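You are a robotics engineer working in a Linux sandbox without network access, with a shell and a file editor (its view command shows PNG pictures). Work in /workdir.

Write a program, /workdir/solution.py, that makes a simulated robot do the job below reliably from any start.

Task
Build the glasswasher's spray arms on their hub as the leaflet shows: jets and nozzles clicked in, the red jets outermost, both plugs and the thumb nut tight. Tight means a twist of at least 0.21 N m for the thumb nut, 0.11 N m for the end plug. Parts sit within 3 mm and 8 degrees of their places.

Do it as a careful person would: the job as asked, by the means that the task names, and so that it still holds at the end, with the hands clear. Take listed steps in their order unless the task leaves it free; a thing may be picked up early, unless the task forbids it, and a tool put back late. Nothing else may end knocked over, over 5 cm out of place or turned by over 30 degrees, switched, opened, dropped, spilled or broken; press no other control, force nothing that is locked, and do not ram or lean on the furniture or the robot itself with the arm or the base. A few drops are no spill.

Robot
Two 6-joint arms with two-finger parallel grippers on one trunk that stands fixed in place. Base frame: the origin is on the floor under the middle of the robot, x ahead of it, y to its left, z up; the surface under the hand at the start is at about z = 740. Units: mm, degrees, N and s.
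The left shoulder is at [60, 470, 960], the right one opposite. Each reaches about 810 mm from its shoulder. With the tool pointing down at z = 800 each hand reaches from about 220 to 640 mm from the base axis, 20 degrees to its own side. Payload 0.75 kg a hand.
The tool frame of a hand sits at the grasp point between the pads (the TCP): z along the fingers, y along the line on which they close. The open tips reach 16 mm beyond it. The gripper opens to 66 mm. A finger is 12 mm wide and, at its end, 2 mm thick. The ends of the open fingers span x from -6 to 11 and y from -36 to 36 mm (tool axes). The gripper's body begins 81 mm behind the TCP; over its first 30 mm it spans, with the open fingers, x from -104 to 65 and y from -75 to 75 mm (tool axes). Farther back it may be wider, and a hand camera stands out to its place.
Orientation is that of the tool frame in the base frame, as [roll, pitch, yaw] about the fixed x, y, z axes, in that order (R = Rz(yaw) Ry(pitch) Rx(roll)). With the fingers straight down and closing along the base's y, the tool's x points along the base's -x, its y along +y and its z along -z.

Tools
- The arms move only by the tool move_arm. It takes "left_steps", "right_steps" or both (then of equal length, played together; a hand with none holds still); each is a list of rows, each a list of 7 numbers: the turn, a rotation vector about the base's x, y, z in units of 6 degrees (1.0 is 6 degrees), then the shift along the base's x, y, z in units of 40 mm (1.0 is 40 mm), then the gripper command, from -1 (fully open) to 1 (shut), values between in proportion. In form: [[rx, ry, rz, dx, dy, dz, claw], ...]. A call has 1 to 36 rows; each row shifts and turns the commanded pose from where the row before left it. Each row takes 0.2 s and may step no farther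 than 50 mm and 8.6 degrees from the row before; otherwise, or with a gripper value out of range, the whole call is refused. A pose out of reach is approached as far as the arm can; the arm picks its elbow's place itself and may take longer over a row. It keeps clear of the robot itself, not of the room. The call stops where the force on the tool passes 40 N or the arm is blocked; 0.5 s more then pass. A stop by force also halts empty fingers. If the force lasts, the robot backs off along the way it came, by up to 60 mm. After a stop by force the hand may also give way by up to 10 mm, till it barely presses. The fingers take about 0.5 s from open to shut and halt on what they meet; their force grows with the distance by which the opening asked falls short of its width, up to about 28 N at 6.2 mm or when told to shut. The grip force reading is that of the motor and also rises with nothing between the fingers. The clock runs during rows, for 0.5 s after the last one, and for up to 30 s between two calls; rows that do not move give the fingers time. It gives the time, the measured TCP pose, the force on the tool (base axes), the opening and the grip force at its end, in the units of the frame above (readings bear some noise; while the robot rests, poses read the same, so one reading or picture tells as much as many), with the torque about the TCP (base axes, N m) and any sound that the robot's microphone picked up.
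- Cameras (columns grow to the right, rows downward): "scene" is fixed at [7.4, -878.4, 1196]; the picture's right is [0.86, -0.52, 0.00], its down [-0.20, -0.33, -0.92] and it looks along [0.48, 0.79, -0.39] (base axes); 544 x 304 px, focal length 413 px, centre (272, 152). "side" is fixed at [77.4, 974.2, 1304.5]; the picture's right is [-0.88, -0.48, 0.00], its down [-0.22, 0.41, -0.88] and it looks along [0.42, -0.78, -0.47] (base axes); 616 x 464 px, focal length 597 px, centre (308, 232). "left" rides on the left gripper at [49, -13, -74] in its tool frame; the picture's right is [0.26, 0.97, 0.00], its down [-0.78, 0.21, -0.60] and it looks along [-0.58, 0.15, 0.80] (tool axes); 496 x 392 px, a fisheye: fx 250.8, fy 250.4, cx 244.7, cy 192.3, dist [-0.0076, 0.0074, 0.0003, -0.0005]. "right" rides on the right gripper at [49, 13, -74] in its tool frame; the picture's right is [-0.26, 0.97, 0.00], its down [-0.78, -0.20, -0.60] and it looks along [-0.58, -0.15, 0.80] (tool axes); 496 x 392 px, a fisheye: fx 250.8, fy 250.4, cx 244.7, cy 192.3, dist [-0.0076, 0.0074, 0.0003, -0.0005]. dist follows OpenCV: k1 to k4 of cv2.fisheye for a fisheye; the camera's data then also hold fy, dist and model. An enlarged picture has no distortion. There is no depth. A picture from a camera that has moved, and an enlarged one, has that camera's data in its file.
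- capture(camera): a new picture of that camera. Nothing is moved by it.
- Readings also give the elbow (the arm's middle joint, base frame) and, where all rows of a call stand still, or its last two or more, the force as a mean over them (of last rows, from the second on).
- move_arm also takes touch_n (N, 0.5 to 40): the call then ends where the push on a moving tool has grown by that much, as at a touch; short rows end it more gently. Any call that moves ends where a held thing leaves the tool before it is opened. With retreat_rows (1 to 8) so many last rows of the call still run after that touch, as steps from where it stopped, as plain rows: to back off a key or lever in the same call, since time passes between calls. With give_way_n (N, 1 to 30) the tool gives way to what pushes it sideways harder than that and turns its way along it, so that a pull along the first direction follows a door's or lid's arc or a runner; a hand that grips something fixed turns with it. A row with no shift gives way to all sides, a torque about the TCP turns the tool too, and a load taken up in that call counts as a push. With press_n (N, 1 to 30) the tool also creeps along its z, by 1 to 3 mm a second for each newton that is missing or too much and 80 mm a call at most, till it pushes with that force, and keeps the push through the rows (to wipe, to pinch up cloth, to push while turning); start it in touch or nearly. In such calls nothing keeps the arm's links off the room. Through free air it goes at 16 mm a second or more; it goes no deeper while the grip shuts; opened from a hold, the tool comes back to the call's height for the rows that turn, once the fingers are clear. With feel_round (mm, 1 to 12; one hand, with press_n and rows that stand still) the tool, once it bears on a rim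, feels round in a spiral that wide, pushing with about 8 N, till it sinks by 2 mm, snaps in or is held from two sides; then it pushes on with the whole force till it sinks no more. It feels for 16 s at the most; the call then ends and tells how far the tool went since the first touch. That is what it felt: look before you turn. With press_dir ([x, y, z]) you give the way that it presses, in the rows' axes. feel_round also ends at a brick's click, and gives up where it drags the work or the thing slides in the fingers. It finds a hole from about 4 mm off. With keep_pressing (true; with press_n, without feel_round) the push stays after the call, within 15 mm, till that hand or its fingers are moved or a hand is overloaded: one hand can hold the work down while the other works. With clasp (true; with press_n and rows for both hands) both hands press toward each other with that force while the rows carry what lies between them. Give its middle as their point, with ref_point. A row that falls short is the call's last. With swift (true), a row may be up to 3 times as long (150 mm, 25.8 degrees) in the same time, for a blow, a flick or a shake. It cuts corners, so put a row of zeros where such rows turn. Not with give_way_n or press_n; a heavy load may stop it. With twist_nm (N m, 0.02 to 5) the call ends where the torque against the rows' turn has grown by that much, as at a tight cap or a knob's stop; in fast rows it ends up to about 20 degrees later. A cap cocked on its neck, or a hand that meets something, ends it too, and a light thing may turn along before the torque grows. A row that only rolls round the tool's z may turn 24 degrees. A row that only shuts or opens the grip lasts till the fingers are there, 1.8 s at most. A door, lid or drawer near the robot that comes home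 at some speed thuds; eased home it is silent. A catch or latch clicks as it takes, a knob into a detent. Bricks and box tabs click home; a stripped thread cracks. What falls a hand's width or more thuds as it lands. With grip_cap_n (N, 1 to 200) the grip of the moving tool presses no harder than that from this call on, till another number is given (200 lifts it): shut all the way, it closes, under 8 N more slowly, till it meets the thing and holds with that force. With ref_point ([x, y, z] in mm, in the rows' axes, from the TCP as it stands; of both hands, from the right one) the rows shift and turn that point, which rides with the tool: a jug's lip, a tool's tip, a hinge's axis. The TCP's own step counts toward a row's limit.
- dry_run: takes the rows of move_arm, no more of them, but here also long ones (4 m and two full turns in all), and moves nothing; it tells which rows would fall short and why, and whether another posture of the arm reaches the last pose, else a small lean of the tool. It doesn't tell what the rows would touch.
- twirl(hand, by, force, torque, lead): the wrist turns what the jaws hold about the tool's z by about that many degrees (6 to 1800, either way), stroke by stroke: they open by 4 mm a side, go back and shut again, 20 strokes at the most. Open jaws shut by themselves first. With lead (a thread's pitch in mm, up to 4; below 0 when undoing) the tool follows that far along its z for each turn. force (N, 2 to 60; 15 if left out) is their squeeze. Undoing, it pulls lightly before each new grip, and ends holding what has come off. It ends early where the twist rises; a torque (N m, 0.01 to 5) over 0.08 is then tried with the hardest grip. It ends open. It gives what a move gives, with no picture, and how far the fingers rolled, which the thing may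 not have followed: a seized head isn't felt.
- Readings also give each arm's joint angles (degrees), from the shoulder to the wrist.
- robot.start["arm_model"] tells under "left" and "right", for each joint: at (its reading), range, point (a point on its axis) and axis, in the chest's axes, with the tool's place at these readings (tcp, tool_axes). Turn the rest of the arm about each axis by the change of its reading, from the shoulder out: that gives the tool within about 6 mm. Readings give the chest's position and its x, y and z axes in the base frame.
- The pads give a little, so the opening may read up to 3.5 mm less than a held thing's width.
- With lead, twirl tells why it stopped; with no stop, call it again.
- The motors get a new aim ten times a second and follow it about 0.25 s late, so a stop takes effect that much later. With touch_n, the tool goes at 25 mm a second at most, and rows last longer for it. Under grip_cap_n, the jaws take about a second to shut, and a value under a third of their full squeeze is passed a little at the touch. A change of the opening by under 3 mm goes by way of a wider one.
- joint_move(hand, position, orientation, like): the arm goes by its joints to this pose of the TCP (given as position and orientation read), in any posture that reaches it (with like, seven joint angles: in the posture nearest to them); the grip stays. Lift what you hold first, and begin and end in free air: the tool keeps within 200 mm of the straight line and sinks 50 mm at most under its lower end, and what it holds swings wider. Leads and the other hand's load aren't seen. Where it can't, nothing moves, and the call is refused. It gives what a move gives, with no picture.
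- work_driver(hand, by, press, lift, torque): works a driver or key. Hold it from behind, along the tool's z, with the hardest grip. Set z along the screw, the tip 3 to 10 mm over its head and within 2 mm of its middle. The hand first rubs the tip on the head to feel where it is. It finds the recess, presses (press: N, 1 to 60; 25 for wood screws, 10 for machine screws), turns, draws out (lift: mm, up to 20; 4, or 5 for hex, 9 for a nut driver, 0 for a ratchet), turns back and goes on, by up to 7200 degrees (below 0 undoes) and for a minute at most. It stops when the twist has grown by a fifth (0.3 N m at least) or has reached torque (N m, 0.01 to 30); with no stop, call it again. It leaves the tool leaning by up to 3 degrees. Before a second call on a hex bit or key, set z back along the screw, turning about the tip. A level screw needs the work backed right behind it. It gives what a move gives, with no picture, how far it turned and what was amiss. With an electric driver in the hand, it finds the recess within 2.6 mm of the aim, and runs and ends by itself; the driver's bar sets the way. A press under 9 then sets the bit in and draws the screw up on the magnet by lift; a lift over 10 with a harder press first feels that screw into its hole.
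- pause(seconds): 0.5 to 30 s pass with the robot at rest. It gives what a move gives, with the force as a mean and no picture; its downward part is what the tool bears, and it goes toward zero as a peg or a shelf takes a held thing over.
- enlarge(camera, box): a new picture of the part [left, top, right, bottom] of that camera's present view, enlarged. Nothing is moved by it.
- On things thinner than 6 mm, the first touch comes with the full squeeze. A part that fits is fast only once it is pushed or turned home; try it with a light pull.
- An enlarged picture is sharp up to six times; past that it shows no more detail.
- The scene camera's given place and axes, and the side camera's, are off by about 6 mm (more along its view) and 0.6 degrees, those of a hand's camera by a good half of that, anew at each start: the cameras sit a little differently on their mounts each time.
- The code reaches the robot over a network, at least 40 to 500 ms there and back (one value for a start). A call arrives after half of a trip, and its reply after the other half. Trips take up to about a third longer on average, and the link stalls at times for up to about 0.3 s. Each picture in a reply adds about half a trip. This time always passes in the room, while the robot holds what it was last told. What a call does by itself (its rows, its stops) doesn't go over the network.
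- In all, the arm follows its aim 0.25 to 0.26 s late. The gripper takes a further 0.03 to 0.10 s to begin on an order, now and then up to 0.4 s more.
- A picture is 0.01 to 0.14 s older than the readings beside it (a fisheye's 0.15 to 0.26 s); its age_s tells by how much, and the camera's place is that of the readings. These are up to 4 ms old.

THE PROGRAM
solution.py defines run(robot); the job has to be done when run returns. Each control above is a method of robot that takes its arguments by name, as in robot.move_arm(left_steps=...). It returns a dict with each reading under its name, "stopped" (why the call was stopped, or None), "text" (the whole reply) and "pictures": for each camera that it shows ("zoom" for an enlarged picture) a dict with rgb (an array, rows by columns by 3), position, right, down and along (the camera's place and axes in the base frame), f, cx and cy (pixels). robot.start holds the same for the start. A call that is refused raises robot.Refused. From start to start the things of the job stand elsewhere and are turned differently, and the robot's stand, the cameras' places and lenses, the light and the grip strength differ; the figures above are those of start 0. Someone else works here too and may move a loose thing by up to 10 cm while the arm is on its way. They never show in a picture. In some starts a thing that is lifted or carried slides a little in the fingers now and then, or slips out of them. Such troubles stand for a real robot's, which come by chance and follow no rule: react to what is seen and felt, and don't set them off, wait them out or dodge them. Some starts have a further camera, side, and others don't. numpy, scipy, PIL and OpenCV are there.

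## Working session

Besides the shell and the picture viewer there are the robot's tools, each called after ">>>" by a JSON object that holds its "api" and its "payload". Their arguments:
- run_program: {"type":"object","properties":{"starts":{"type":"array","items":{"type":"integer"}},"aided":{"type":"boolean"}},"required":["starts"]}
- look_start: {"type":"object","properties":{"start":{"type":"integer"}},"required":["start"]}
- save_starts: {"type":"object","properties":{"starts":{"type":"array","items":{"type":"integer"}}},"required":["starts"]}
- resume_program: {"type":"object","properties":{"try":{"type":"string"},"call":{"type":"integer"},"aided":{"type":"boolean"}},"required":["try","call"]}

Start 0 reads:
time: 0.0
left_position: [275.5, 88.7, 1060.1]
left_orientation: [178.9, -0.7, 179.8]
left_force: [-0.3, 0.4, -0.4]
left_moment: [0.0, -0.02, -0.01]
left_opening: 66.0
left_gripper_force: 0.1
left_joint angles: [60.5, 16.9, 0.0, 67.4, 0.1, 97.0, 60.2]
left_elbow: [130.9, 345.1, 1229.9]
right_position: [323.0, -142.7, 1010.2]
right_orientation: [-179.0, -0.8, -179.7]
right_force: [0.0, 0.6, -0.4]
right_moment: [0.02, -0.02, -0.01]
right_opening: 66.0
right_gripper_force: 0.0
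right_joint angles: [51.3, 13.0, 0.0, 82.5, 0.0, 85.8, 50.9]
right_elbow: [139.0, -371.9, 1239.0]
chest position: [0.1, -0.0, 960.1]
chest axes: [[1.0, 0.0, 0.0], [0.0, 1.0, 0.0], [0.0, 0.0, 1.0]]
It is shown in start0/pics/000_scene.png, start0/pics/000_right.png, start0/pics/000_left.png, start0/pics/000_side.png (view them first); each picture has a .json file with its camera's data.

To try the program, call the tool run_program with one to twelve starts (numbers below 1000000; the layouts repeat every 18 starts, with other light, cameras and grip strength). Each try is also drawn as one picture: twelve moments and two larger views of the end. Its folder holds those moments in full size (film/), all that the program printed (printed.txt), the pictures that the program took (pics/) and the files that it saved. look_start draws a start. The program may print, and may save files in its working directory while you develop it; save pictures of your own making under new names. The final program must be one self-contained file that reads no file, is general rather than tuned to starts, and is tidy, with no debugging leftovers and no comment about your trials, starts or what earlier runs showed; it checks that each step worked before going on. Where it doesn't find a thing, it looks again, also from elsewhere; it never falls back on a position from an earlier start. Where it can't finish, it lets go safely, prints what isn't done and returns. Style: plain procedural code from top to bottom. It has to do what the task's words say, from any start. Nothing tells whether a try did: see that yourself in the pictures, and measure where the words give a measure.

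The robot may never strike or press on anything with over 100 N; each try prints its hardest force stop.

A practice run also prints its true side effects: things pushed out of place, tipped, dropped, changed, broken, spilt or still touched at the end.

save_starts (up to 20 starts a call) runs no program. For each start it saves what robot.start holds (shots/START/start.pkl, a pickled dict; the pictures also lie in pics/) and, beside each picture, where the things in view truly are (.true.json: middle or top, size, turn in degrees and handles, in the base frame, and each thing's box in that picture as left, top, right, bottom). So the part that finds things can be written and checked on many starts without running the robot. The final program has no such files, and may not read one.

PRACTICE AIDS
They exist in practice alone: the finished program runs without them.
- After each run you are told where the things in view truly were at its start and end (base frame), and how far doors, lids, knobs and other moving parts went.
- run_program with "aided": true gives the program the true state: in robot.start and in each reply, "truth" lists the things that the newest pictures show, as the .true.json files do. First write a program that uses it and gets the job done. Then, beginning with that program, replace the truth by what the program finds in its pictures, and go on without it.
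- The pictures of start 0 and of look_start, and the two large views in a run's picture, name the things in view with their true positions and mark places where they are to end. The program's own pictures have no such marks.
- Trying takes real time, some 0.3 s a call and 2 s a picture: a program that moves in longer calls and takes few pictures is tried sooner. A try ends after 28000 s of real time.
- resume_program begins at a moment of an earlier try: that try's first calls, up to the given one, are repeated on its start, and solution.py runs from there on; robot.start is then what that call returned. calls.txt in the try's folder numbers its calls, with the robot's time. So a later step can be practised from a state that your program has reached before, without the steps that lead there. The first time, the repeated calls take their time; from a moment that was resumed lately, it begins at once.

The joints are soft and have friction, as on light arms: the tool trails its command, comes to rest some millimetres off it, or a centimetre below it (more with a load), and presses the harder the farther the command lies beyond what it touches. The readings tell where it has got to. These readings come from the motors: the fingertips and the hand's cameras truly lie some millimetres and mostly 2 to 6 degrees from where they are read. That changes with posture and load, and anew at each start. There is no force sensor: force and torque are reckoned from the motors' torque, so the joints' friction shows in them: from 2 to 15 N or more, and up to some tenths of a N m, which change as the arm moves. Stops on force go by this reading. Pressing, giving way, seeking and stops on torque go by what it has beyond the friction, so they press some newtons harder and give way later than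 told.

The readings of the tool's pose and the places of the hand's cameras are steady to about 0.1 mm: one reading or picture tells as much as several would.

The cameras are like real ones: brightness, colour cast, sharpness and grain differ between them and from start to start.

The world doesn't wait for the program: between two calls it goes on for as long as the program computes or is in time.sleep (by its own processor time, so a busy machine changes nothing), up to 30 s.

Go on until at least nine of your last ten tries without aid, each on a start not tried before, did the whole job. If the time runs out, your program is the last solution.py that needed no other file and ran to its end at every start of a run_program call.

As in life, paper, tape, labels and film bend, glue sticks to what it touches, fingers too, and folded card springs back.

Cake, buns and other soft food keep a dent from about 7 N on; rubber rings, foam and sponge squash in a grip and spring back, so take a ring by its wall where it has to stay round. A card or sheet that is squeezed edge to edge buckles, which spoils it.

```bash
cd /workdir; ls -laR . | head -60; for f in start0/pics/*.json; do echo $f; cat $f; echo; done; nproc; free -g; python3 -c "import sys, cv2, numpy, scipy; print(sys.version, cv2.__version__, numpy.__version__, scipy.__version__)"
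```

```text
.:
total 16
drwxr-xr-x  4 agent agent 4096 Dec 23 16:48 .
drwxr-xr-x 22 root  root  4096 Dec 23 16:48 ..
drwxr-xr-x  2 agent agent 4096 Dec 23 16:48 pics
drwxr-xr-x  3 agent agent 4096 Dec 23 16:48 start0

./pics:
total 8
drwxr-xr-x 2 agent agent 4096 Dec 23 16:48 .
drwxr-xr-x 4 agent agent 4096 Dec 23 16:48 ..

./start0:
total 12
drwxr-xr-x 3 agent agent 4096 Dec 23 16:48 .
drwxr-xr-x 4 agent agent 4096 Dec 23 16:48 ..
drwxr-xr-x 2 agent agent 4096 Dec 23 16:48 pics

./start0/pics:
total 1316
drwxr-xr-x 2 agent agent   4096 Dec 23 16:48 .
drwxr-xr-x 3 agent agent   4096 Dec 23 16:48 ..
-rw-r--r-- 1 agent agent    268 Jan  1  1970 000_left.json
-rw-r--r-- 1 agent agent 274547 Jan  1  1970 000_left.png
-rw-r--r-- 1 agent agent    274 Jan  1  1970 000_right.json
-rw-r--r-- 1 agent agent 286460 Jan  1  1970 000_right.png
-rw-r--r-- 1 agent agent    195 Jan  1  1970 000_scene.json
-rw-r--r-- 1 agent agent 270664 Jan  1  1970 000_scene.png
-rw-r--r-- 1 agent agent    195 Jan  1  1970 000_side.json
-rw-r--r-- 1 agent agent 483277 Jan  1  1970 000_side.png
start0/pics/000_left.json
{"position": [227.8, 74.9, 1133.7], "right": [-0.2528, 0.9673, 0.022], "down": [0.784, 0.1914, 0.5905], "along": [0.567, 0.1666, -0.8068], "f": 250.8, "cx": 244.7, "cy": 192.3, "fy": 250.4, "dist": [-0.0076, 0.0074, 0.0003, -0.0005], "model": "fisheye", "age_s": 0.22}
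start0/pics/000_right.json
{"position": [275.9, -129.1, 1085.0], "right": [0.249, 0.9683, -0.0199], "down": [0.7855, -0.1899, 0.589], "along": [0.5667, -0.1623, -0.8079], "f": 250.8, "cx": 244.7, "cy": 192.3, "fy": 250.4, "dist": [-0.0076, 0.0074, 0.0003, -0.0005], "model": "fisheye", "age_s": 0.248}
start0/pics/000_scene.json
{"position": [7.4, -878.4, 1196.0], "right": [0.8564, -0.5164, 0.0], "down": [-0.2018, -0.3346, -0.9205], "along": [0.4753, 0.7883, -0.3907], "f": 412.7, "cx": 272.0, "cy": 152.0, "age_s": 0.088}
start0/pics/000_side.json
{"position": [77.4, 974.2, 1304.5], "right": [-0.8788, -0.4772, 0.0], "down": [-0.2248, 0.4141, -0.882], "along": [0.4209, -0.7751, -0.4712], "f": 597.0, "cx": 308.0, "cy": 232.0, "age_s": 0.091}
2
               total        used        free      shared  buff/cache   available
Mem:               3           0           3           0           0           3
Swap:              0           0           0
3.13.15 (main, Aug  5 2026, 12:25:43) [GCC 15.3.0] 4.12.0 2.3.5 1.16.1
```

View /workdir/start0/pics/000_scene.png

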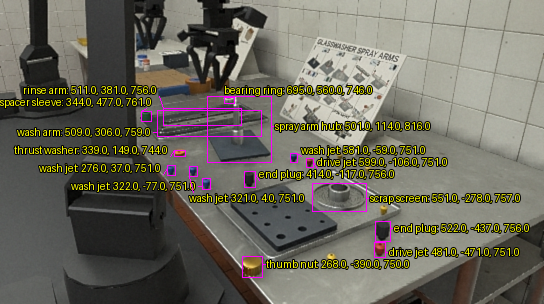

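View /workdir/start0/pics/000_right.png

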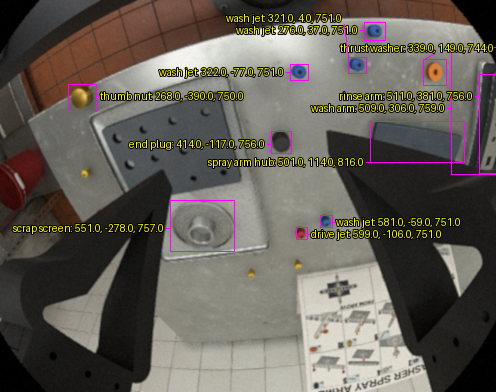

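View /workdir/start0/pics/000_left.png

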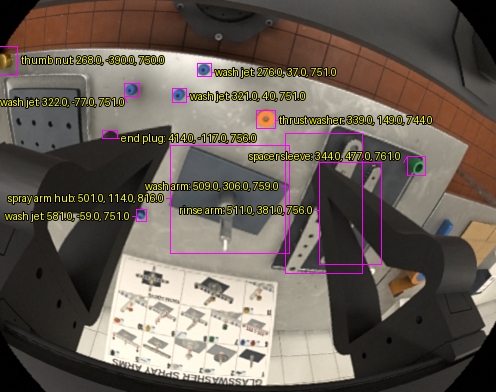

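View /workdir/start0/pics/000_side.png

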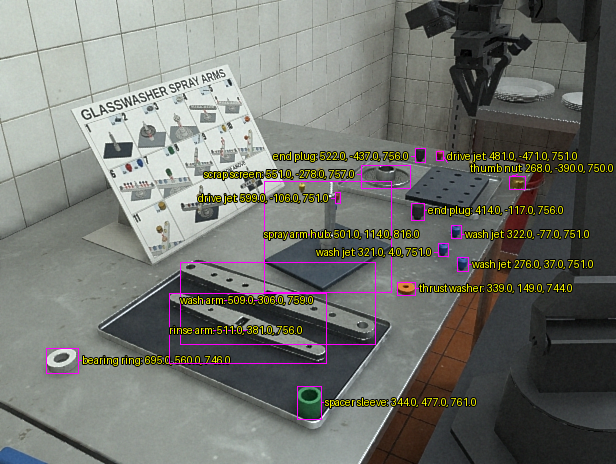

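>>> {"api": "save_starts", "payload": {"starts": [0,1,2,3,4,5,6,7,8,9,10,11,12,13,14,15,16,17]}}

```text
shots/0: start.pkl, pics/000_scene.true.json, pics/000_right.true.json, pics/000_left.true.json, pics/000_side.true.json
shots/1: start.pkl, pics/000_scene.true.json, pics/000_right.true.json, pics/000_left.true.json, pics/000_side.true.json
shots/2: start.pkl, pics/000_scene.true.json, pics/000_right.true.json, pics/000_left.true.json, pics/000_side.true.json
shots/3: start.pkl, pics/000_scene.true.json, pics/000_right.true.json, pics/000_left.true.json, pics/000_side.true.json
shots/4: start.pkl, pics/000_scene.true.json, pics/000_right.true.json, pics/000_left.true.json, pics/000_side.true.json
shots/5: start.pkl, pics/000_scene.true.json, pics/000_right.true.json, pics/000_left.true.json, pics/000_side.true.json
shots/6: start.pkl, pics/000_scene.true.json, pics/000_right.true.json, pics/000_left.true.json, pics/000_side.true.json
shots/7: start.pkl, pics/000_scene.true.json, pics/000_right.true.json, pics/000_left.true.json, pics/000_side.true.json
shots/8: start.pkl, pics/000_scene.true.json, pics/000_right.true.json, pics/000_left.true.json, pics/000_side.true.json
shots/9: start.pkl, pics/000_scene.true.json, pics/000_right.true.json, pics/000_left.true.json, pics/000_side.true.json
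shots/10: start.pkl, pics/000_scene.true.json, pics/000_right.true.json, pics/000_left.true.json, pics/000_side.true.json
shots/11: start.pkl, pics/000_scene.true.json, pics/000_right.true.json, pics/000_left.true.json, pics/000_side.true.json
shots/12: start.pkl, pics/000_scene.true.json, pics/000_right.true.json, pics/000_left.true.json, pics/000_side.true.json
shots/13: start.pkl, pics/000_scene.true.json, pics/000_right.true.json, pics/000_left.true.json, pics/000_side.true.json
shots/14: start.pkl, pics/000_scene.true.json, pics/000_right.true.json, pics/000_left.true.json, pics/000_side.true.json
shots/15: start.pkl, pics/000_scene.true.json, pics/000_right.true.json, pics/000_left.true.json, pics/000_side.true.json
shots/16: start.pkl, pics/000_scene.true.json, pics/000_right.true.json, pics/000_left.true.json, pics/000_side.true.json
shots/17: start.pkl, pics/000_scene.true.json, pics/000_right.true.json, pics/000_left.true.json, pics/000_side.true.json
```

>>> {"api": "look_start", "payload": {"start": 1}}

```text
time: 0.0
left_position: [281.6, 65.8, 1042.5]
left_orientation: [178.8, -0.7, 179.8]
left_force: [0.6, 0.0, 0.1]
left_moment: [0.01, 0.03, 0.0]
left_opening: 66.1
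left_gripper_force: 0.1
left_joint angles: [61.3, 21.8, 0.0, 63.2, 0.1, 96.3, 61.0]
left_elbow: [140.0, 324.0, 1216.1]
right_position: [393.2, -254.2, 1033.5]
right_orientation: [-179.3, -1.0, -179.8]
right_force: [-0.1, -0.2, 0.0]
right_moment: [0.0, 0.02, 0.01]
right_opening: 66.1
right_gripper_force: 0.0
right_joint angles: [32.9, 8.2, 0.0, 84.7, 0.0, 88.4, 32.7]
right_elbow: [145.2, -415.0, 1248.0]
chest position: [-0.1, 0.2, 960.0]
chest axes: [[1.0, 0.0, 0.0], [0.0, 1.0, 0.0], [0.0, 0.0, 1.0]]
pictures: runs/002_start1/pics/000_scene.png, runs/002_start1/pics/000_right.png, runs/002_start1/pics/000_left.png, runs/002_start1/pics/000_side.png
```

```bash
cd /workdir; ls shots/0 shots/0/pics; for c in scene side left right; do echo == $c; cat shots/0/pics/000_$c.true.json; echo; done; python3 -c "
import pickle
s=pickle.load(open('shots/0/start.pkl','rb'))
for k,v in s.items():
    if k=='pictures':
        for c,p in v.items(): print(c,{a:(b.shape if a=='rgb' else b) for a,b in p.items()})
    else: print(k,':',v)
"
```

```text
shots/0:
pics
start.pkl

shots/0/pics:
000_left.json
000_left.png
000_left.true.json
000_right.json
000_right.png
000_right.true.json
000_scene.json
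000_scene.png
000_scene.true.json
000_side.json
000_side.png
000_side.true.json
== scene
{"time_s": 0.0, "things": [{"name": "spray arm hub", "centre": [501.0, 114.0, 816.0], "size": [200.0, 140.0, 152.0], "yaw": 77.0, "tilt": 0, "foot_top_z": [740.0, 892.0], "box": [207, 96, 271, 162]}, {"name": "scrap screen", "centre": [551.0, -278.0, 757.0], "size": [117.0, 117.0, 26.0], "yaw": -90.0, "tilt": 0, "foot_top_z": [744.0, 770.0], "box": [312, 183, 366, 211]}, {"name": "bearing ring", "centre": [695.0, 560.0, 746.0], "size": [40.0, 40.0, 12.0], "yaw": -22.0, "tilt": 0, "foot_top_z": [740.0, 752.0], "box": [224, 97, 234, 103]}, {"name": "wash arm", "centre": [509.0, 306.0, 759.0], "size": [360.0, 46.0, 22.0], "yaw": -1.0, "tilt": 0, "foot_top_z": [748.0, 770.0], "box": [157, 110, 261, 136]}, {"name": "spacer sleeve", "centre": [344.0, 477.0, 761.0], "size": [30.0, 30.0, 26.0], "yaw": -119.0, "tilt": 0, "foot_top_z": [748.0, 774.0], "box": [141, 111, 151, 121]}, {"name": "rinse arm", "centre": [511.0, 381.0, 756.0], "size": [36.0, 280.0, 16.0], "yaw": -91.0, "tilt": 0, "foot_top_z": [748.0, 764.0], "box": [163, 108, 241, 125]}, {"name": "thrust washer", "centre": [339.0, 149.0, 744.0], "size": [30.0, 30.0, 8.0], "yaw": 96.0, "tilt": 0, "foot_top_z": [740.0, 748.0], "box": [174, 150, 185, 156]}, {"name": "thumb nut", "centre": [268.0, -390.0, 750.0], "size": [32.0, 32.0, 20.0], "yaw": 133.0, "tilt": 0, "foot_top_z": [740.0, 760.0], "box": [242, 256, 262, 277]}, {"name": "wash jet", "centre": [581.0, -59.0, 751.0], "size": [18.0, 18.0, 23.0], "yaw": 150.0, "tilt": 0, "foot_top_z": [740.0, 763.0], "box": [290, 153, 297, 162]}, {"name": "wash jet", "centre": [322.0, -77.0, 751.0], "size": [18.0, 18.0, 23.0], "yaw": -138.0, "tilt": 0, "foot_top_z": [740.0, 763.0], "box": [202, 178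, 210, 189]}, {"name": "wash jet", "centre": [276.0, 37.0, 751.0], "size": [18.0, 18.0, 23.0], "yaw": 13.0, "tilt": 0, "foot_top_z": [740.0, 763.0], "box": [167, 165, 175, 175]}, {"name": "wash jet", "centre": [321.0, 4.0, 751.0], "size": [18.0, 18.0, 23.0], "yaw": 120.0, "tilt": 0, "foot_top_z": [740.0, 763.0], "box": [189, 166, 197, 176]}, {"name": "drive jet", "centre": [481.0, -471.0, 751.0], "size": [18.0, 18.0, 23.0], "yaw": -5.0, "tilt": 0, "foot_top_z": [740.0, 763.0], "box": [374, 242, 385, 257]}, {"name": "drive jet", "centre": [599.0, -106.0, 751.0], "size": [18.0, 18.0, 23.0], "yaw": -171.0, "tilt": 0, "foot_top_z": [740.0, 763.0], "box": [306, 158, 313, 167]}, {"name": "end plug", "centre": [414.0, -117.0, 756.0], "size": [25.0, 25.0, 32.0], "yaw": 150.0, "tilt": 0, "foot_top_z": [740.0, 772.0], "box": [244, 171, 255, 187]}, {"name": "end plug", "centre": [522.0, -437.0, 756.0], "size": [25.0, 25.0, 32.0], "yaw": 15.0, "tilt": 0, "foot_top_z": [740.0, 772.0], "box": [375, 221, 390, 241]}]}
== side
{"time_s": 0.0, "things": [{"name": "spray arm hub", "centre": [501.0, 114.0, 816.0], "size": [200.0, 140.0, 152.0], "yaw": 77.0, "tilt": 0, "foot_top_z": [740.0, 892.0], "box": [264, 181, 391, 292]}, {"name": "scrap screen", "centre": [551.0, -278.0, 757.0], "size": [117.0, 117.0, 26.0], "yaw": -90.0, "tilt": 0, "foot_top_z": [744.0, 770.0], "box": [361, 165, 410, 188]}, {"name": "bearing ring", "centre": [695.0, 560.0, 746.0], "size": [40.0, 40.0, 12.0], "yaw": -22.0, "tilt": 0, "foot_top_z": [740.0, 752.0], "box": [46, 348, 78, 373]}, {"name": "wash arm", "centre": [509.0, 306.0, 759.0], "size": [360.0, 46.0, 22.0], "yaw": -1.0, "tilt": 0, "foot_top_z": [748.0, 770.0], "box": [180, 262, 375, 344]}, {"name": "spacer sleeve", "centre": [344.0, 477.0, 761.0], "size":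 [30.0, 30.0, 26.0], "yaw": -119.0, "tilt": 0, "foot_top_z": [748.0, 774.0], "box": [297, 386, 321, 419]}, {"name": "rinse arm", "centre": [511.0, 381.0, 756.0], "size": [36.0, 280.0, 16.0], "yaw": -91.0, "tilt": 0, "foot_top_z": [748.0, 764.0], "box": [169, 293, 326, 363]}, {"name": "thrust washer", "centre": [339.0, 149.0, 744.0], "size": [30.0, 30.0, 8.0], "yaw": 96.0, "tilt": 0, "foot_top_z": [740.0, 748.0], "box": [397, 282, 415, 295]}, {"name": "thumb nut", "centre": [268.0, -390.0, 750.0], "size": [32.0, 32.0, 20.0], "yaw": 133.0, "tilt": 0, "foot_top_z": [740.0, 760.0], "box": [509, 176, 525, 189]}, {"name": "wash jet", "centre": [581.0, -59.0, 751.0], "size": [18.0, 18.0, 23.0], "yaw": 150.0, "tilt": 0, "foot_top_z": [740.0, 763.0]}, {"name": "wash jet", "centre": [322.0, -77.0, 751.0], "size": [18.0, 18.0, 23.0], "yaw": -138.0, "tilt": 0, "foot_top_z": [740.0, 763.0], "box": [451, 225, 461, 238]}, {"name": "wash jet", "centre": [276.0, 37.0, 751.0], "size": [18.0, 18.0, 23.0], "yaw": 13.0, "tilt": 0, "foot_top_z": [740.0, 763.0], "box": [457, 257, 468, 271]}, {"name": "wash jet", "centre": [321.0, 4.0, 751.0], "size": [18.0, 18.0, 23.0], "yaw": 120.0, "tilt": 0, "foot_top_z": [740.0, 763.0], "box": [438, 243, 448, 256]}, {"name": "drive jet", "centre": [481.0, -471.0, 751.0], "size": [18.0, 18.0, 23.0], "yaw": -5.0, "tilt": 0, "foot_top_z": [740.0, 763.0], "box": [436, 151, 443, 160]}, {"name": "drive jet", "centre": [599.0, -106.0, 751.0], "size": [18.0, 18.0, 23.0], "yaw": -171.0, "tilt": 0, "foot_top_z": [740.0, 763.0], "box": [335, 192, 340, 203]}, {"name": "end plug", "centre": [414.0, -117.0, 756.0], "size": [25.0, 25.0, 32.0], "yaw": 150.0, "tilt": 0, "foot_top_z": [740.0, 772.0], "box": [411, 203, 424, 220]}, {"name": "end plug", "centre": [522.0, -437.0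, 756.0], "size": [25.0, 25.0, 32.0], "yaw": 15.0, "tilt": 0, "foot_top_z": [740.0, 772.0], "box": [415, 148, 425, 162]}]}
== left
{"time_s": 0.0, "things": [{"name": "spray arm hub", "centre": [501.0, 114.0, 816.0], "size": [200.0, 140.0, 152.0], "yaw": 77.0, "tilt": 0, "foot_top_z": [740.0, 892.0], "box": [170, 145, 289, 253]}, {"name": "scrap screen", "centre": [551.0, -278.0, 757.0], "size": [117.0, 117.0, 26.0], "yaw": -90.0, "tilt": 0, "foot_top_z": [744.0, 770.0]}, {"name": "bearing ring", "centre": [695.0, 560.0, 746.0], "size": [40.0, 40.0, 12.0], "yaw": -22.0, "tilt": 0, "foot_top_z": [740.0, 752.0]}, {"name": "wash arm", "centre": [509.0, 306.0, 759.0], "size": [360.0, 46.0, 22.0], "yaw": -1.0, "tilt": 0, "foot_top_z": [748.0, 770.0], "box": [285, 133, 362, 273]}, {"name": "spacer sleeve", "centre": [344.0, 477.0, 761.0], "size": [30.0, 30.0, 26.0], "yaw": -119.0, "tilt": 0, "foot_top_z": [748.0, 774.0], "box": [407, 156, 425, 175]}, {"name": "rinse arm", "centre": [511.0, 381.0, 756.0], "size": [36.0, 280.0, 16.0], "yaw": -91.0, "tilt": 0, "foot_top_z": [748.0, 764.0], "box": [319, 162, 381, 264]}, {"name": "thrust washer", "centre": [339.0, 149.0, 744.0], "size": [30.0, 30.0, 8.0], "yaw": 96.0, "tilt": 0, "foot_top_z": [740.0, 748.0], "box": [256, 110, 275, 128]}, {"name": "thumb nut", "centre": [268.0, -390.0, 750.0], "size": [32.0, 32.0, 20.0], "yaw": 133.0, "tilt": 0, "foot_top_z": [740.0, 760.0], "box": [-8, 46, 17, 75]}, {"name": "wash jet", "centre": [581.0, -59.0, 751.0], "size": [18.0, 18.0, 23.0], "yaw": 150.0, "tilt": 0, "foot_top_z": [740.0, 763.0], "box": [136, 209, 146, 221]}, {"name": "wash jet", "centre": [322.0, -77.0, 751.0], "size": [18.0, 18.0, 23.0], "yaw": -138.0, "tilt": 0, "foot_top_z": [740.0, 763.0], "box": [124, 83, 139, 96]}, {"name":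 "wash jet", "centre": [276.0, 37.0, 751.0], "size": [18.0, 18.0, 23.0], "yaw": 13.0, "tilt": 0, "foot_top_z": [740.0, 763.0], "box": [197, 63, 211, 76]}, {"name": "wash jet", "centre": [321.0, 4.0, 751.0], "size": [18.0, 18.0, 23.0], "yaw": 120.0, "tilt": 0, "foot_top_z": [740.0, 763.0], "box": [172, 88, 186, 102]}, {"name": "drive jet", "centre": [481.0, -471.0, 751.0], "size": [18.0, 18.0, 23.0], "yaw": -5.0, "tilt": 0, "foot_top_z": [740.0, 763.0]}, {"name": "drive jet", "centre": [599.0, -106.0, 751.0], "size": [18.0, 18.0, 23.0], "yaw": -171.0, "tilt": 0, "foot_top_z": [740.0, 763.0]}, {"name": "end plug", "centre": [414.0, -117.0, 756.0], "size": [25.0, 25.0, 32.0], "yaw": 150.0, "tilt": 0, "foot_top_z": [740.0, 772.0], "box": [102, 130, 117, 138]}, {"name": "end plug", "centre": [522.0, -437.0, 756.0], "size": [25.0, 25.0, 32.0], "yaw": 15.0, "tilt": 0, "foot_top_z": [740.0, 772.0]}]}
== right
{"time_s": 0.0, "things": [{"name": "spray arm hub", "centre": [501.0, 114.0, 816.0], "size": [200.0, 140.0, 152.0], "yaw": 77.0, "tilt": 0, "foot_top_z": [740.0, 892.0], "box": [370, 121, 464, 162]}, {"name": "scrap screen", "centre": [551.0, -278.0, 757.0], "size": [117.0, 117.0, 26.0], "yaw": -90.0, "tilt": 0, "foot_top_z": [744.0, 770.0], "box": [170, 200, 234, 251]}, {"name": "bearing ring", "centre": [695.0, 560.0, 746.0], "size": [40.0, 40.0, 12.0], "yaw": -22.0, "tilt": 0, "foot_top_z": [740.0, 752.0]}, {"name": "wash arm", "centre": [509.0, 306.0, 759.0], "size": [360.0, 46.0, 22.0], "yaw": -1.0, "tilt": 0, "foot_top_z": [748.0, 770.0], "box": [451, 47, 522, 174]}, {"name": "spacer sleeve", "centre": [344.0, 477.0, 761.0], "size": [30.0, 30.0, 26.0], "yaw": -119.0, "tilt": 0, "foot_top_z": [748.0, 774.0]}, {"name": "rinse arm", "centre": [511.0, 381.0, 756.0], "size":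 [36.0, 280.0, 16.0], "yaw": -91.0, "tilt": 0, "foot_top_z": [748.0, 764.0], "box": [479, 74, 529, 173]}, {"name": "thrust washer", "centre": [339.0, 149.0, 744.0], "size": [30.0, 30.0, 8.0], "yaw": 96.0, "tilt": 0, "foot_top_z": [740.0, 748.0], "box": [423, 59, 446, 85]}, {"name": "thumb nut", "centre": [268.0, -390.0, 750.0], "size": [32.0, 32.0, 20.0], "yaw": 133.0, "tilt": 0, "foot_top_z": [740.0, 760.0], "box": [68, 84, 96, 111]}, {"name": "wash jet", "centre": [581.0, -59.0, 751.0], "size": [18.0, 18.0, 23.0], "yaw": 150.0, "tilt": 0, "foot_top_z": [740.0, 763.0], "box": [320, 215, 332, 227]}, {"name": "wash jet", "centre": [322.0, -77.0, 751.0], "size": [18.0, 18.0, 23.0], "yaw": -138.0, "tilt": 0, "foot_top_z": [740.0, 763.0], "box": [290, 64, 308, 80]}, {"name": "wash jet", "centre": [276.0, 37.0, 751.0], "size": [18.0, 18.0, 23.0], "yaw": 13.0, "tilt": 0, "foot_top_z": [740.0, 763.0], "box": [364, 22, 385, 40]}, {"name": "wash jet", "centre": [321.0, 4.0, 751.0], "size": [18.0, 18.0, 23.0], "yaw": 120.0, "tilt": 0, "foot_top_z": [740.0, 763.0], "box": [348, 57, 366, 73]}, {"name": "drive jet", "centre": [481.0, -471.0, 751.0], "size": [18.0, 18.0, 23.0], "yaw": -5.0, "tilt": 0, "foot_top_z": [740.0, 763.0]}, {"name": "drive jet", "centre": [599.0, -106.0, 751.0], "size": [18.0, 18.0, 23.0], "yaw": -171.0, "tilt": 0, "foot_top_z": [740.0, 763.0], "box": [296, 227, 307, 239]}, {"name": "end plug", "centre": [414.0, -117.0, 756.0], "size": [25.0, 25.0, 32.0], "yaw": 150.0, "tilt": 0, "foot_top_z": [740.0, 772.0], "box": [271, 131, 291, 153]}, {"name": "end plug", "centre": [522.0, -437.0, 756.0], "size": [25.0, 25.0, 32.0], "yaw": 15.0, "tilt": 0, "foot_top_z": [740.0, 772.0]}]}
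stopped : None
text : time: 0.0
left_position: [275.5, 88.7, 1060.1]
left_orientation: [178.9, -0.7, 179.8]
left_force: [-0.3, 0.4, -0.4]
left_moment: [0.0, -0.02, -0.01]
left_opening: 66.0
left_gripper_force: 0.1
left_joint angles: [60.5, 16.9, 0.0, 67.4, 0.1, 97.0, 60.2]
left_elbow: [130.9, 345.1, 1229.9]
right_position: [323.0, -142.7, 1010.2]
right_orientation: [-179.0, -0.8, -179.7]
right_force: [0.0, 0.6, -0.4]
right_moment: [0.02, -0.02, -0.01]
right_opening: 66.0
right_gripper_force: 0.0
right_joint angles: [51.3, 13.0, 0.0, 82.5, 0.0, 85.8, 50.9]
right_elbow: [139.0, -371.9, 1239.0]
chest position: [0.1, -0.0, 960.1]
chest axes: [[1.0, 0.0, 0.0], [0.0, 1.0, 0.0], [0.0, 0.0, 1.0]]
time : 0.0
left_position : [275.5, 88.7, 1060.1]
left_orientation : [178.9, -0.7, 179.8]
left_force : [-0.3, 0.4, -0.4]
left_moment : [0.0, -0.02, -0.01]
left_opening : 66.0
left_gripper_force : 0.1
left_joint angles : [60.5, 16.9, 0.0, 67.4, 0.1, 97.0, 60.2]
left_elbow : [130.9, 345.1, 1229.9]
right_position : [323.0, -142.7, 1010.2]
right_orientation : [-179.0, -0.8, -179.7]
right_force : [0.0, 0.6, -0.4]
right_moment : [0.02, -0.02, -0.01]
right_opening : 66.0
right_gripper_force : 0.0
right_joint angles : [51.3, 13.0, 0.0, 82.5, 0.0, 85.8, 50.9]
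right_elbow : [139.0, -371.9, 1239.0]
chest position : [0.1, -0.0, 960.1]
chest axes : [[1.0, 0.0, 0.0], [0.0, 1.0, 0.0], [0.0, 0.0, 1.0]]
scene {'position': array([   7.4, -878.4, 1196. ]), 'right': array([ 0.8564, -0.5164,  0.    ]), 'down': array([-0.2018, -0.3346, -0.9205]), 'along': array([ 0.4753,  0.7883, -0.3907]), 'f': 412.7, 'cx': 272.0, 'cy': 152.0, 'age_s': 0.088, 'rgb': (304, 544, 3)}
right {'position': array([ 275.9, -129.1, 1085. ]), 'right': array([ 0.249 ,  0.9683, -0.0199]), 'down': array([ 0.7855, -0.1899,  0.589 ]), 'along': array([ 0.5667, -0.1623, -0.8079]), 'f': 250.8, 'cx': 244.7, 'cy': 192.3, 'fy': 250.4, 'dist': array([-0.0076,  0.0074,  0.0003, -0.0005]), 'model': 'fisheye', 'age_s': 0.248, 'rgb': (392, 496, 3)}
left {'position': array([ 227.8,   74.9, 1133.7]), 'right': array([-0.2528,  0.9673,  0.022 ]), 'down': array([0.784 , 0.1914, 0.5905]), 'along': array([ 0.567 ,  0.1666, -0.8068]), 'f': 250.8, 'cx': 244.7, 'cy': 192.3, 'fy': 250.4, 'dist': array([-0.0076,  0.0074,  0.0003, -0.0005]), 'model': 'fisheye', 'age_s': 0.22, 'rgb': (392, 496, 3)}
side {'position': array([  77.4,  974.2, 1304.5]), 'right': array([-0.8788, -0.4772,  0.    ]), 'down': array([-0.2248,  0.4141, -0.882 ]), 'along': array([ 0.4209, -0.7751, -0.4712]), 'f': 597.0, 'cx': 308.0, 'cy': 232.0, 'age_s': 0.091, 'rgb': (464, 616, 3)}
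arm_model : {'left': {'at': [60.49, 16.88, 0.0, 67.41, 0.11, 97.02, 60.24], 'range': [[-175.0, 175.0], [-104.0, 70.0], [0.0, 0.0], [2.0, 178.0], [-175.0, 175.0], [-105.0, 126.0], [-175.0, 175.0]], 'point': [[60.0, 470.0, -48.0], [60.0, 470.0, 0.0], [60.0, 470.0, 0.0], [131.0, 344.6, 269.8], [229.0, 171.4, 289.7], [278.0, 84.8, 299.7], [276.6, 86.8, 194.9]], 'axis': [[0.0, 0.0, -1.0], [0.8703, 0.4925, 0.0], [0.0, 0.0, 0.0], [0.8703, 0.4925, 0.0], [-0.4901, 0.866, -0.0995], [0.8704, 0.4924, -0.0018], [0.0129, -0.019, 0.9997]], 'slides': [False, False, False, False, False, False, False], 'tcp': [275.5, 88.6, 100.0], 'tool_axes': [[-0.9999, 0.0038, 0.0121], [0.004, 0.9998, 0.0189], [-0.0121, 0.019, -0.9997]]}, 'right': {'at': [51.26, 13.03, 0.0, 82.49, 0.0, 85.77, 50.86], 'range': [[-175.0, 175.0], [-104.0, 70.0], [0.0, 0.0], [2.0, 178.0], [-175.0, 175.0], [-105.0, 126.0], [-175.0, 175.0]], 'point': [[60.0, -470.0, -48.1], [60.0, -470.0, 0.0], [60.0, -470.0, 0.0], [138.6, -372.0, 278.9], [263.2, -216.7, 259.6], [325.5, -139.1, 250.0], [324.0, -140.9, 145.3]], 'axis': [[0.0, 0.0, 1.0], [-0.78, 0.6258, 0.0], [0.0, 0.0, 0.0], [-0.78, 0.6258, 0.0], [0.6229, 0.7764, -0.0961], [-0.78, 0.6258, 0.0], [-0.014, -0.0174, -0.9998]], 'slides': [False, False, False, False, False, False, False], 'tcp': [322.8, -142.6, 50.3], 'tool_axes': [[-0.9999, -0.0061, 0.0133], [-0.0063, 0.9998, -0.0173], [-0.0132, -0.0174, -0.9998]]}}
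```

View /workdir/runs/002_start1/pics/000_side.png

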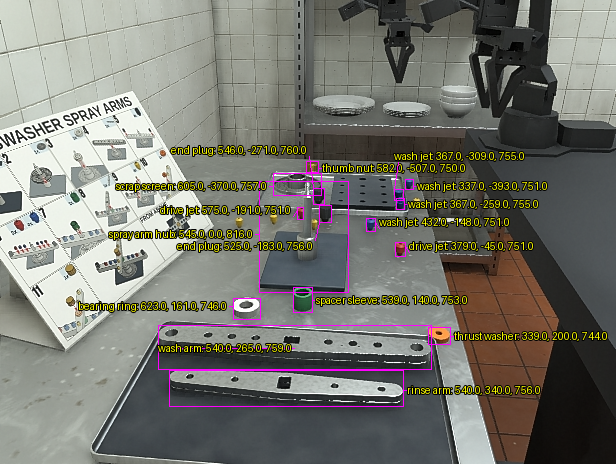

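View /workdir/runs/002_start1/pics/000_scene.png

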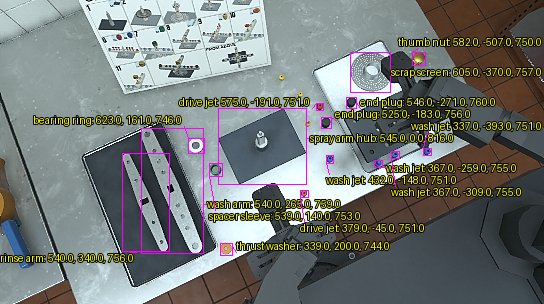

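```bash
cd /workdir; mkdir -p dev; cat > dev/mont.py <<'E'
import pickle, numpy as np, cv2, json, os
for cam in ['scene','side']:
    ims=[]
    for i in range(18):
        s=pickle.load(open(f'shots/{i}/start.pkl','rb'))
        p=s['pictures'].get(cam)
        if p is None: 
            print(i,cam,'none'); continue
        print(i,cam,p['rgb'].shape,p['position'],p['along'],p['f'])
        im=p['rgb'][:,:,::-1].copy()
        cv2.putText(im,str(i),(5,25),0,0.9,(0,255,255),2)
        ims.append(im)
    H=max(i.shape[0] for i in ims);W=max(i.shape[1] for i in ims)
    for k in range(0,len(ims),9):
        M=np.zeros((H*3,W*3,3),np.uint8)
        for j,im in enumerate(ims[k:k+9]):
            M[j//3*H:j//3*H+im.shape[0], j%3*W:j%3*W+im.shape[1]]=im
        cv2.imwrite(f'dev/m_{cam}_{k//9}.png',M)
for i in range(18):
    s=pickle.load(open(f'shots/{i}/start.pkl','rb'))
    for c in ['left','right']:
        p=s['pictures'][c]; print(i,c,p['rgb'].shape,p['f'],p['cx'],p['cy'],p.get('dist'),s[c+'_position'], s['arm_model'][c]['point'][1], s['chest position'])
E
python3 dev/mont.py
```

```text
0 scene (304, 544, 3) [   7.4 -878.4 1196. ] [ 0.4753  0.7883 -0.3907] 412.7
1 scene (304, 544, 3) [ 317.2   78.2 1834.4] [ 0.1784 -0.0851 -0.9803] 416.4
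2 scene (304, 544, 3) [ 871.7 -905.4 1509.6] [-0.4017  0.638  -0.6569] 344.2
3 scene (304, 544, 3) [  94.7 -751.2 1446.2] [ 0.4341  0.6146 -0.6586] 403.0
4 scene (304, 544, 3) [ 222.5 -753.8 1441.3] [ 0.2474  0.6889 -0.6813] 309.0
5 scene (304, 544, 3) [ 797.8 -589.4 1500.2] [-0.3396  0.6181 -0.709 ] 334.5
6 scene (304, 544, 3) [ 248.5  961.4 1442. ] [ 0.1951 -0.7404 -0.6433] 356.8
7 scene (304, 544, 3) [ 163.5 -724.3 1434.4] [ 0.3322  0.6805 -0.6532] 333.5
8 scene (304, 544, 3) [ 101.1 -708.6 1425.4] [ 0.4186  0.6615 -0.6222] 335.9
9 scene (304, 544, 3) [ 184.2 -172.5 1889.1] [ 0.2731  0.1243 -0.9539] 361.1
10 scene (304, 544, 3) [ 318.5 -873.2 1196.4] [ 0.0662  0.9122 -0.4044] 356.0
11 scene (304, 544, 3) [  32.9 -838.3 1180.7] [ 0.3713  0.8399 -0.3957] 407.2
12 scene (304, 544, 3) [ 203.4 -832.9 1102.3] [ 0.2082  0.9331 -0.2932] 392.3
13 scene (304, 544, 3) [ 204.7 -903.  1084.7] [ 0.3129  0.9089 -0.2757] 394.6
14 scene (304, 544, 3) [ 233.9   31.2 1930.6] [ 0.2017 -0.0678 -0.9771] 401.6
15 scene (304, 544, 3) [  50.2 -606.6 1642.2] [ 0.3729  0.4595 -0.8061] 373.9
16 scene (304, 544, 3) [  106.3 -1059.7  1465.5] [ 0.3361  0.6306 -0.6996] 342.3
17 scene (304, 544, 3) [   90.  -1097.9  1074.8] [ 0.4019  0.8785 -0.2585] 404.1
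0 side (464, 616, 3) [  77.4  974.2 1304.5] [ 0.4209 -0.7751 -0.4712] 597.0
1 side (464, 616, 3) [ 465.5  823.7 1197.5] [ 0.0839 -0.8983 -0.4313] 531.0
2 side (464, 616, 3) [  114.7 -1070.2  1097.3] [ 0.4137  0.8479 -0.3314] 605.1
3 side (464, 616, 3) [  30.6  961.  1296.8] [ 0.4147 -0.76   -0.5005] 507.6
4 side (464, 616, 3) [ 150.3  957.5 1148.8] [ 0.3106 -0.8645 -0.3952] 598.6
5 side (464, 616, 3) [  91.6 -790.6 1189.7] [ 0.3151  0.8516 -0.4189] 615.5
6 side (464, 616, 3) [ 109.3  -45.3 2233.4] [ 0.1956  0.1247 -0.9727] 550.3
7 side (464, 616, 3) [ 112.8 1149.7 1411.5] [ 0.3049 -0.8304 -0.4663] 637.4
8 side (464, 616, 3) [ 218.1 1050.8 1241.5] [ 0.212 -0.867 -0.451] 554.9
9 side (464, 616, 3) [ 192.5  973.7 1215.6] [ 0.2629 -0.8787 -0.3985] 573.0
10 side (464, 616, 3) [  94.7  950.9 1196.3] [ 0.3747 -0.8246 -0.4238] 599.1
11 side (464, 616, 3) [ 390.   943.6 1180.7] [ 0.0953 -0.9103 -0.4029] 536.7
12 side (464, 616, 3) [ 581.9 1156.5 1102.2] [-0.1311 -0.9391 -0.3175] 548.8
13 side (464, 616, 3) [ 219.7 1102.6 1084.6] [ 0.2047 -0.9375 -0.2813] 585.9
14 side (464, 616, 3) [ -16.5 -941.2 1221.4] [ 0.4931  0.7406 -0.4565] 582.3
15 side (464, 616, 3) [ 115.9 1122.7 1426.2] [ 0.2506 -0.8409 -0.4797] 637.4
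16 side (464, 616, 3) [  760.  -1191.4  1211.4] [-0.3321  0.8431 -0.423 ] 550.8
17 side (464, 616, 3) [ -423.6 -1105.1  1429.3] [ 0.6131  0.6631 -0.4295] 637.4
0 left (392, 496, 3) 250.8 244.7 192.3 [-0.0076  0.0074  0.0003 -0.0005] [275.5, 88.7, 1060.1] [60.0, 470.0, 0.0] [0.1, -0.0, 960.1]
0 right (392, 496, 3) 250.8 244.7 192.3 [-0.0076  0.0074  0.0003 -0.0005] [323.0, -142.7, 1010.2] [60.0, -470.0, 0.0] [0.1, -0.0, 960.1]
1 left (392, 496, 3) 250.8 244.7 192.3 [-0.0076  0.0074  0.0003 -0.0005] [281.6, 65.8, 1042.5] [60.0, 470.0, 0.0] [-0.1, 0.2, 960.0]
1 right (392, 496, 3) 250.8 244.7 192.3 [-0.0076  0.0074  0.0003 -0.0005] [393.2, -254.2, 1033.5] [60.0, -470.0, 0.0] [-0.1, 0.2, 960.0]
2 left (392, 496, 3) 250.8 244.7 192.3 [-0.0076  0.0074  0.0003 -0.0005] [351.9, 13.1, 957.5] [60.0, 470.0, 0.0] [-0.1, 0.1, 960.1]
2 right (392, 496, 3) 250.8 244.7 192.3 [-0.0076  0.0074  0.0003 -0.0005] [430.2, -359.5, 1062.0] [60.0, -470.0, 0.0] [-0.1, 0.1, 960.1]
3 left (392, 496, 3) 250.8 244.7 192.3 [-0.0076  0.0074  0.0003 -0.0005] [349.7, 41.6, 984.4] [60.0, 470.0, 0.0] [0.1, 0.0, 959.9]
3 right (392, 496, 3) 250.8 244.7 192.3 [-0.0076  0.0074  0.0003 -0.0005] [364.0, -279.1, 1036.9] [60.0, -470.0, 0.0] [0.1, 0.0, 959.9]
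4 left (392, 496, 3) 250.8 244.7 192.3 [-0.0076  0.0074  0.0003 -0.0005] [388.7, 261.5, 1006.7] [60.0, 470.0, 0.0] [-0.0, -0.1, 960.1]
4 right (392, 496, 3) 250.8 244.7 192.3 [-0.0076  0.0074  0.0003 -0.0005] [282.6, -51.6, 1038.8] [60.0, -470.0, 0.0] [-0.0, -0.1, 960.1]
5 left (392, 496, 3) 250.8 244.7 192.3 [-0.0076  0.0074  0.0003 -0.0005] [366.5, 339.1, 984.5] [60.0, 470.0, 0.0] [-0.1, -0.1, 959.9]
5 right (392, 496, 3) 250.8 244.7 192.3 [-0.0076  0.0074  0.0003 -0.0005] [350.3, -19.5, 958.0] [60.0, -470.0, 0.0] [-0.1, -0.1, 959.9]
6 left (392, 496, 3) 250.8 244.7 192.3 [-0.0076  0.0074  0.0003 -0.0005] [330.4, 256.5, 1075.7] [60.0, 470.0, 0.0] [-0.0, -0.1, 960.0]
6 right (392, 496, 3) 250.8 244.7 192.3 [-0.0076  0.0074  0.0003 -0.0005] [346.3, -61.1, 958.9] [60.0, -470.0, 0.0] [-0.0, -0.1, 960.0]
7 left (392, 496, 3) 250.8 244.7 192.3 [-0.0076  0.0074  0.0003 -0.0005] [281.5, 69.5, 1062.6] [60.0, 470.0, 0.0] [0.0, -0.1, 960.1]
7 right (392, 496, 3) 250.8 244.7 192.3 [-0.0076  0.0074  0.0003 -0.0005] [358.8, -213.7, 1008.5] [60.0, -470.0, 0.0] [0.0, -0.1, 960.1]
8 left (392, 496, 3) 250.8 244.7 192.3 [-0.0076  0.0074  0.0003 -0.0005] [328.7, 131.3, 1025.5] [60.0, 470.0, 0.0] [-0.1, 0.1, 960.2]
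8 right (392, 496, 3) 250.8 244.7 192.3 [-0.0076  0.0074  0.0003 -0.0005] [259.3, -127.8, 1080.2] [60.0, -470.0, 0.0] [-0.1, 0.1, 960.2]
9 left (392, 496, 3) 250.8 244.7 192.3 [-0.0076  0.0074  0.0003 -0.0005] [273.9, 93.9, 1069.1] [60.0, 470.0, 0.0] [0.0, -0.0, 960.1]
9 right (392, 496, 3) 250.8 244.7 192.3 [-0.0076  0.0074  0.0003 -0.0005] [316.1, -159.4, 1086.1] [60.0, -470.0, 0.0] [0.0, -0.0, 960.1]
10 left (392, 496, 3) 250.8 244.7 192.3 [-0.0076  0.0074  0.0003 -0.0005] [410.4, 305.7, 995.2] [60.0, 470.0, 0.0] [-0.0, 0.1, 960.1]
10 right (392, 496, 3) 250.8 244.7 192.3 [-0.0076  0.0074  0.0003 -0.0005] [285.8, -39.0, 1042.9] [60.0, -470.0, 0.0] [-0.0, 0.1, 960.1]
11 left (392, 496, 3) 250.8 244.7 192.3 [-0.0076  0.0074  0.0003 -0.0005] [343.2, 83.8, 1036.7] [60.0, 470.0, 0.0] [0.1, -0.0, 959.9]
11 right (392, 496, 3) 250.8 244.7 192.3 [-0.0076  0.0074  0.0003 -0.0005] [371.7, -265.8, 1018.0] [60.0, -470.0, 0.0] [0.1, -0.0, 959.9]
12 left (392, 496, 3) 250.8 244.7 192.3 [-0.0076  0.0074  0.0003 -0.0005] [296.5, 194.5, 1089.2] [60.0, 470.0, 0.0] [-0.1, -0.1, 960.1]
12 right (392, 496, 3) 250.8 244.7 192.3 [-0.0076  0.0074  0.0003 -0.0005] [337.7, -100.4, 1026.9] [60.0, -470.0, 0.0] [-0.1, -0.1, 960.1]
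13 left (392, 496, 3) 250.8 244.7 192.3 [-0.0076  0.0074  0.0003 -0.0005] [400.4, 213.2, 994.4] [60.0, 470.0, 0.0] [-0.2, 0.1, 960.0]
13 right (392, 496, 3) 250.8 244.7 192.3 [-0.0076  0.0074  0.0003 -0.0005] [273.5, -92.5, 1082.7] [60.0, -470.0, 0.0] [-0.2, 0.1, 960.0]
14 left (392, 496, 3) 250.8 244.7 192.3 [-0.0076  0.0074  0.0003 -0.0005] [318.6, 154.1, 1037.3] [60.0, 470.0, 0.0] [-0.3, -0.1, 959.9]
14 right (392, 496, 3) 250.8 244.7 192.3 [-0.0076  0.0074  0.0003 -0.0005] [370.6, -192.4, 1025.3] [60.0, -470.0, 0.0] [-0.3, -0.1, 959.9]
15 left (392, 496, 3) 250.8 244.7 192.3 [-0.0076  0.0074  0.0003 -0.0005] [282.6, 63.6, 1068.7] [60.0, 470.0, 0.0] [-0.0, -0.2, 959.9]
15 right (392, 496, 3) 250.8 244.7 192.3 [-0.0076  0.0074  0.0003 -0.0005] [348.5, -230.9, 1072.5] [60.0, -470.0, 0.0] [-0.0, -0.2, 959.9]
16 left (392, 496, 3) 250.8 244.7 192.3 [-0.0076  0.0074  0.0003 -0.0005] [285.8, -31.0, 957.7] [60.0, 470.0, 0.0] [-0.0, 0.0, 960.0]
16 right (392, 496, 3) 250.8 244.7 192.3 [-0.0076  0.0074  0.0003 -0.0005] [323.3, -388.7, 1043.4] [60.0, -470.0, 0.0] [-0.0, 0.0, 960.0]
17 left (392, 496, 3) 250.8 244.7 192.3 [-0.0076  0.0074  0.0003 -0.0005] [350.7, 27.7, 958.4] [60.0, 470.0, 0.0] [0.1, -0.0, 960.0]
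17 right (392, 496, 3) 250.8 244.7 192.3 [-0.0076  0.0074  0.0003 -0.0005] [384.8, -377.0, 1041.8] [60.0, -470.0, 0.0] [0.1, -0.0, 960.0]
```

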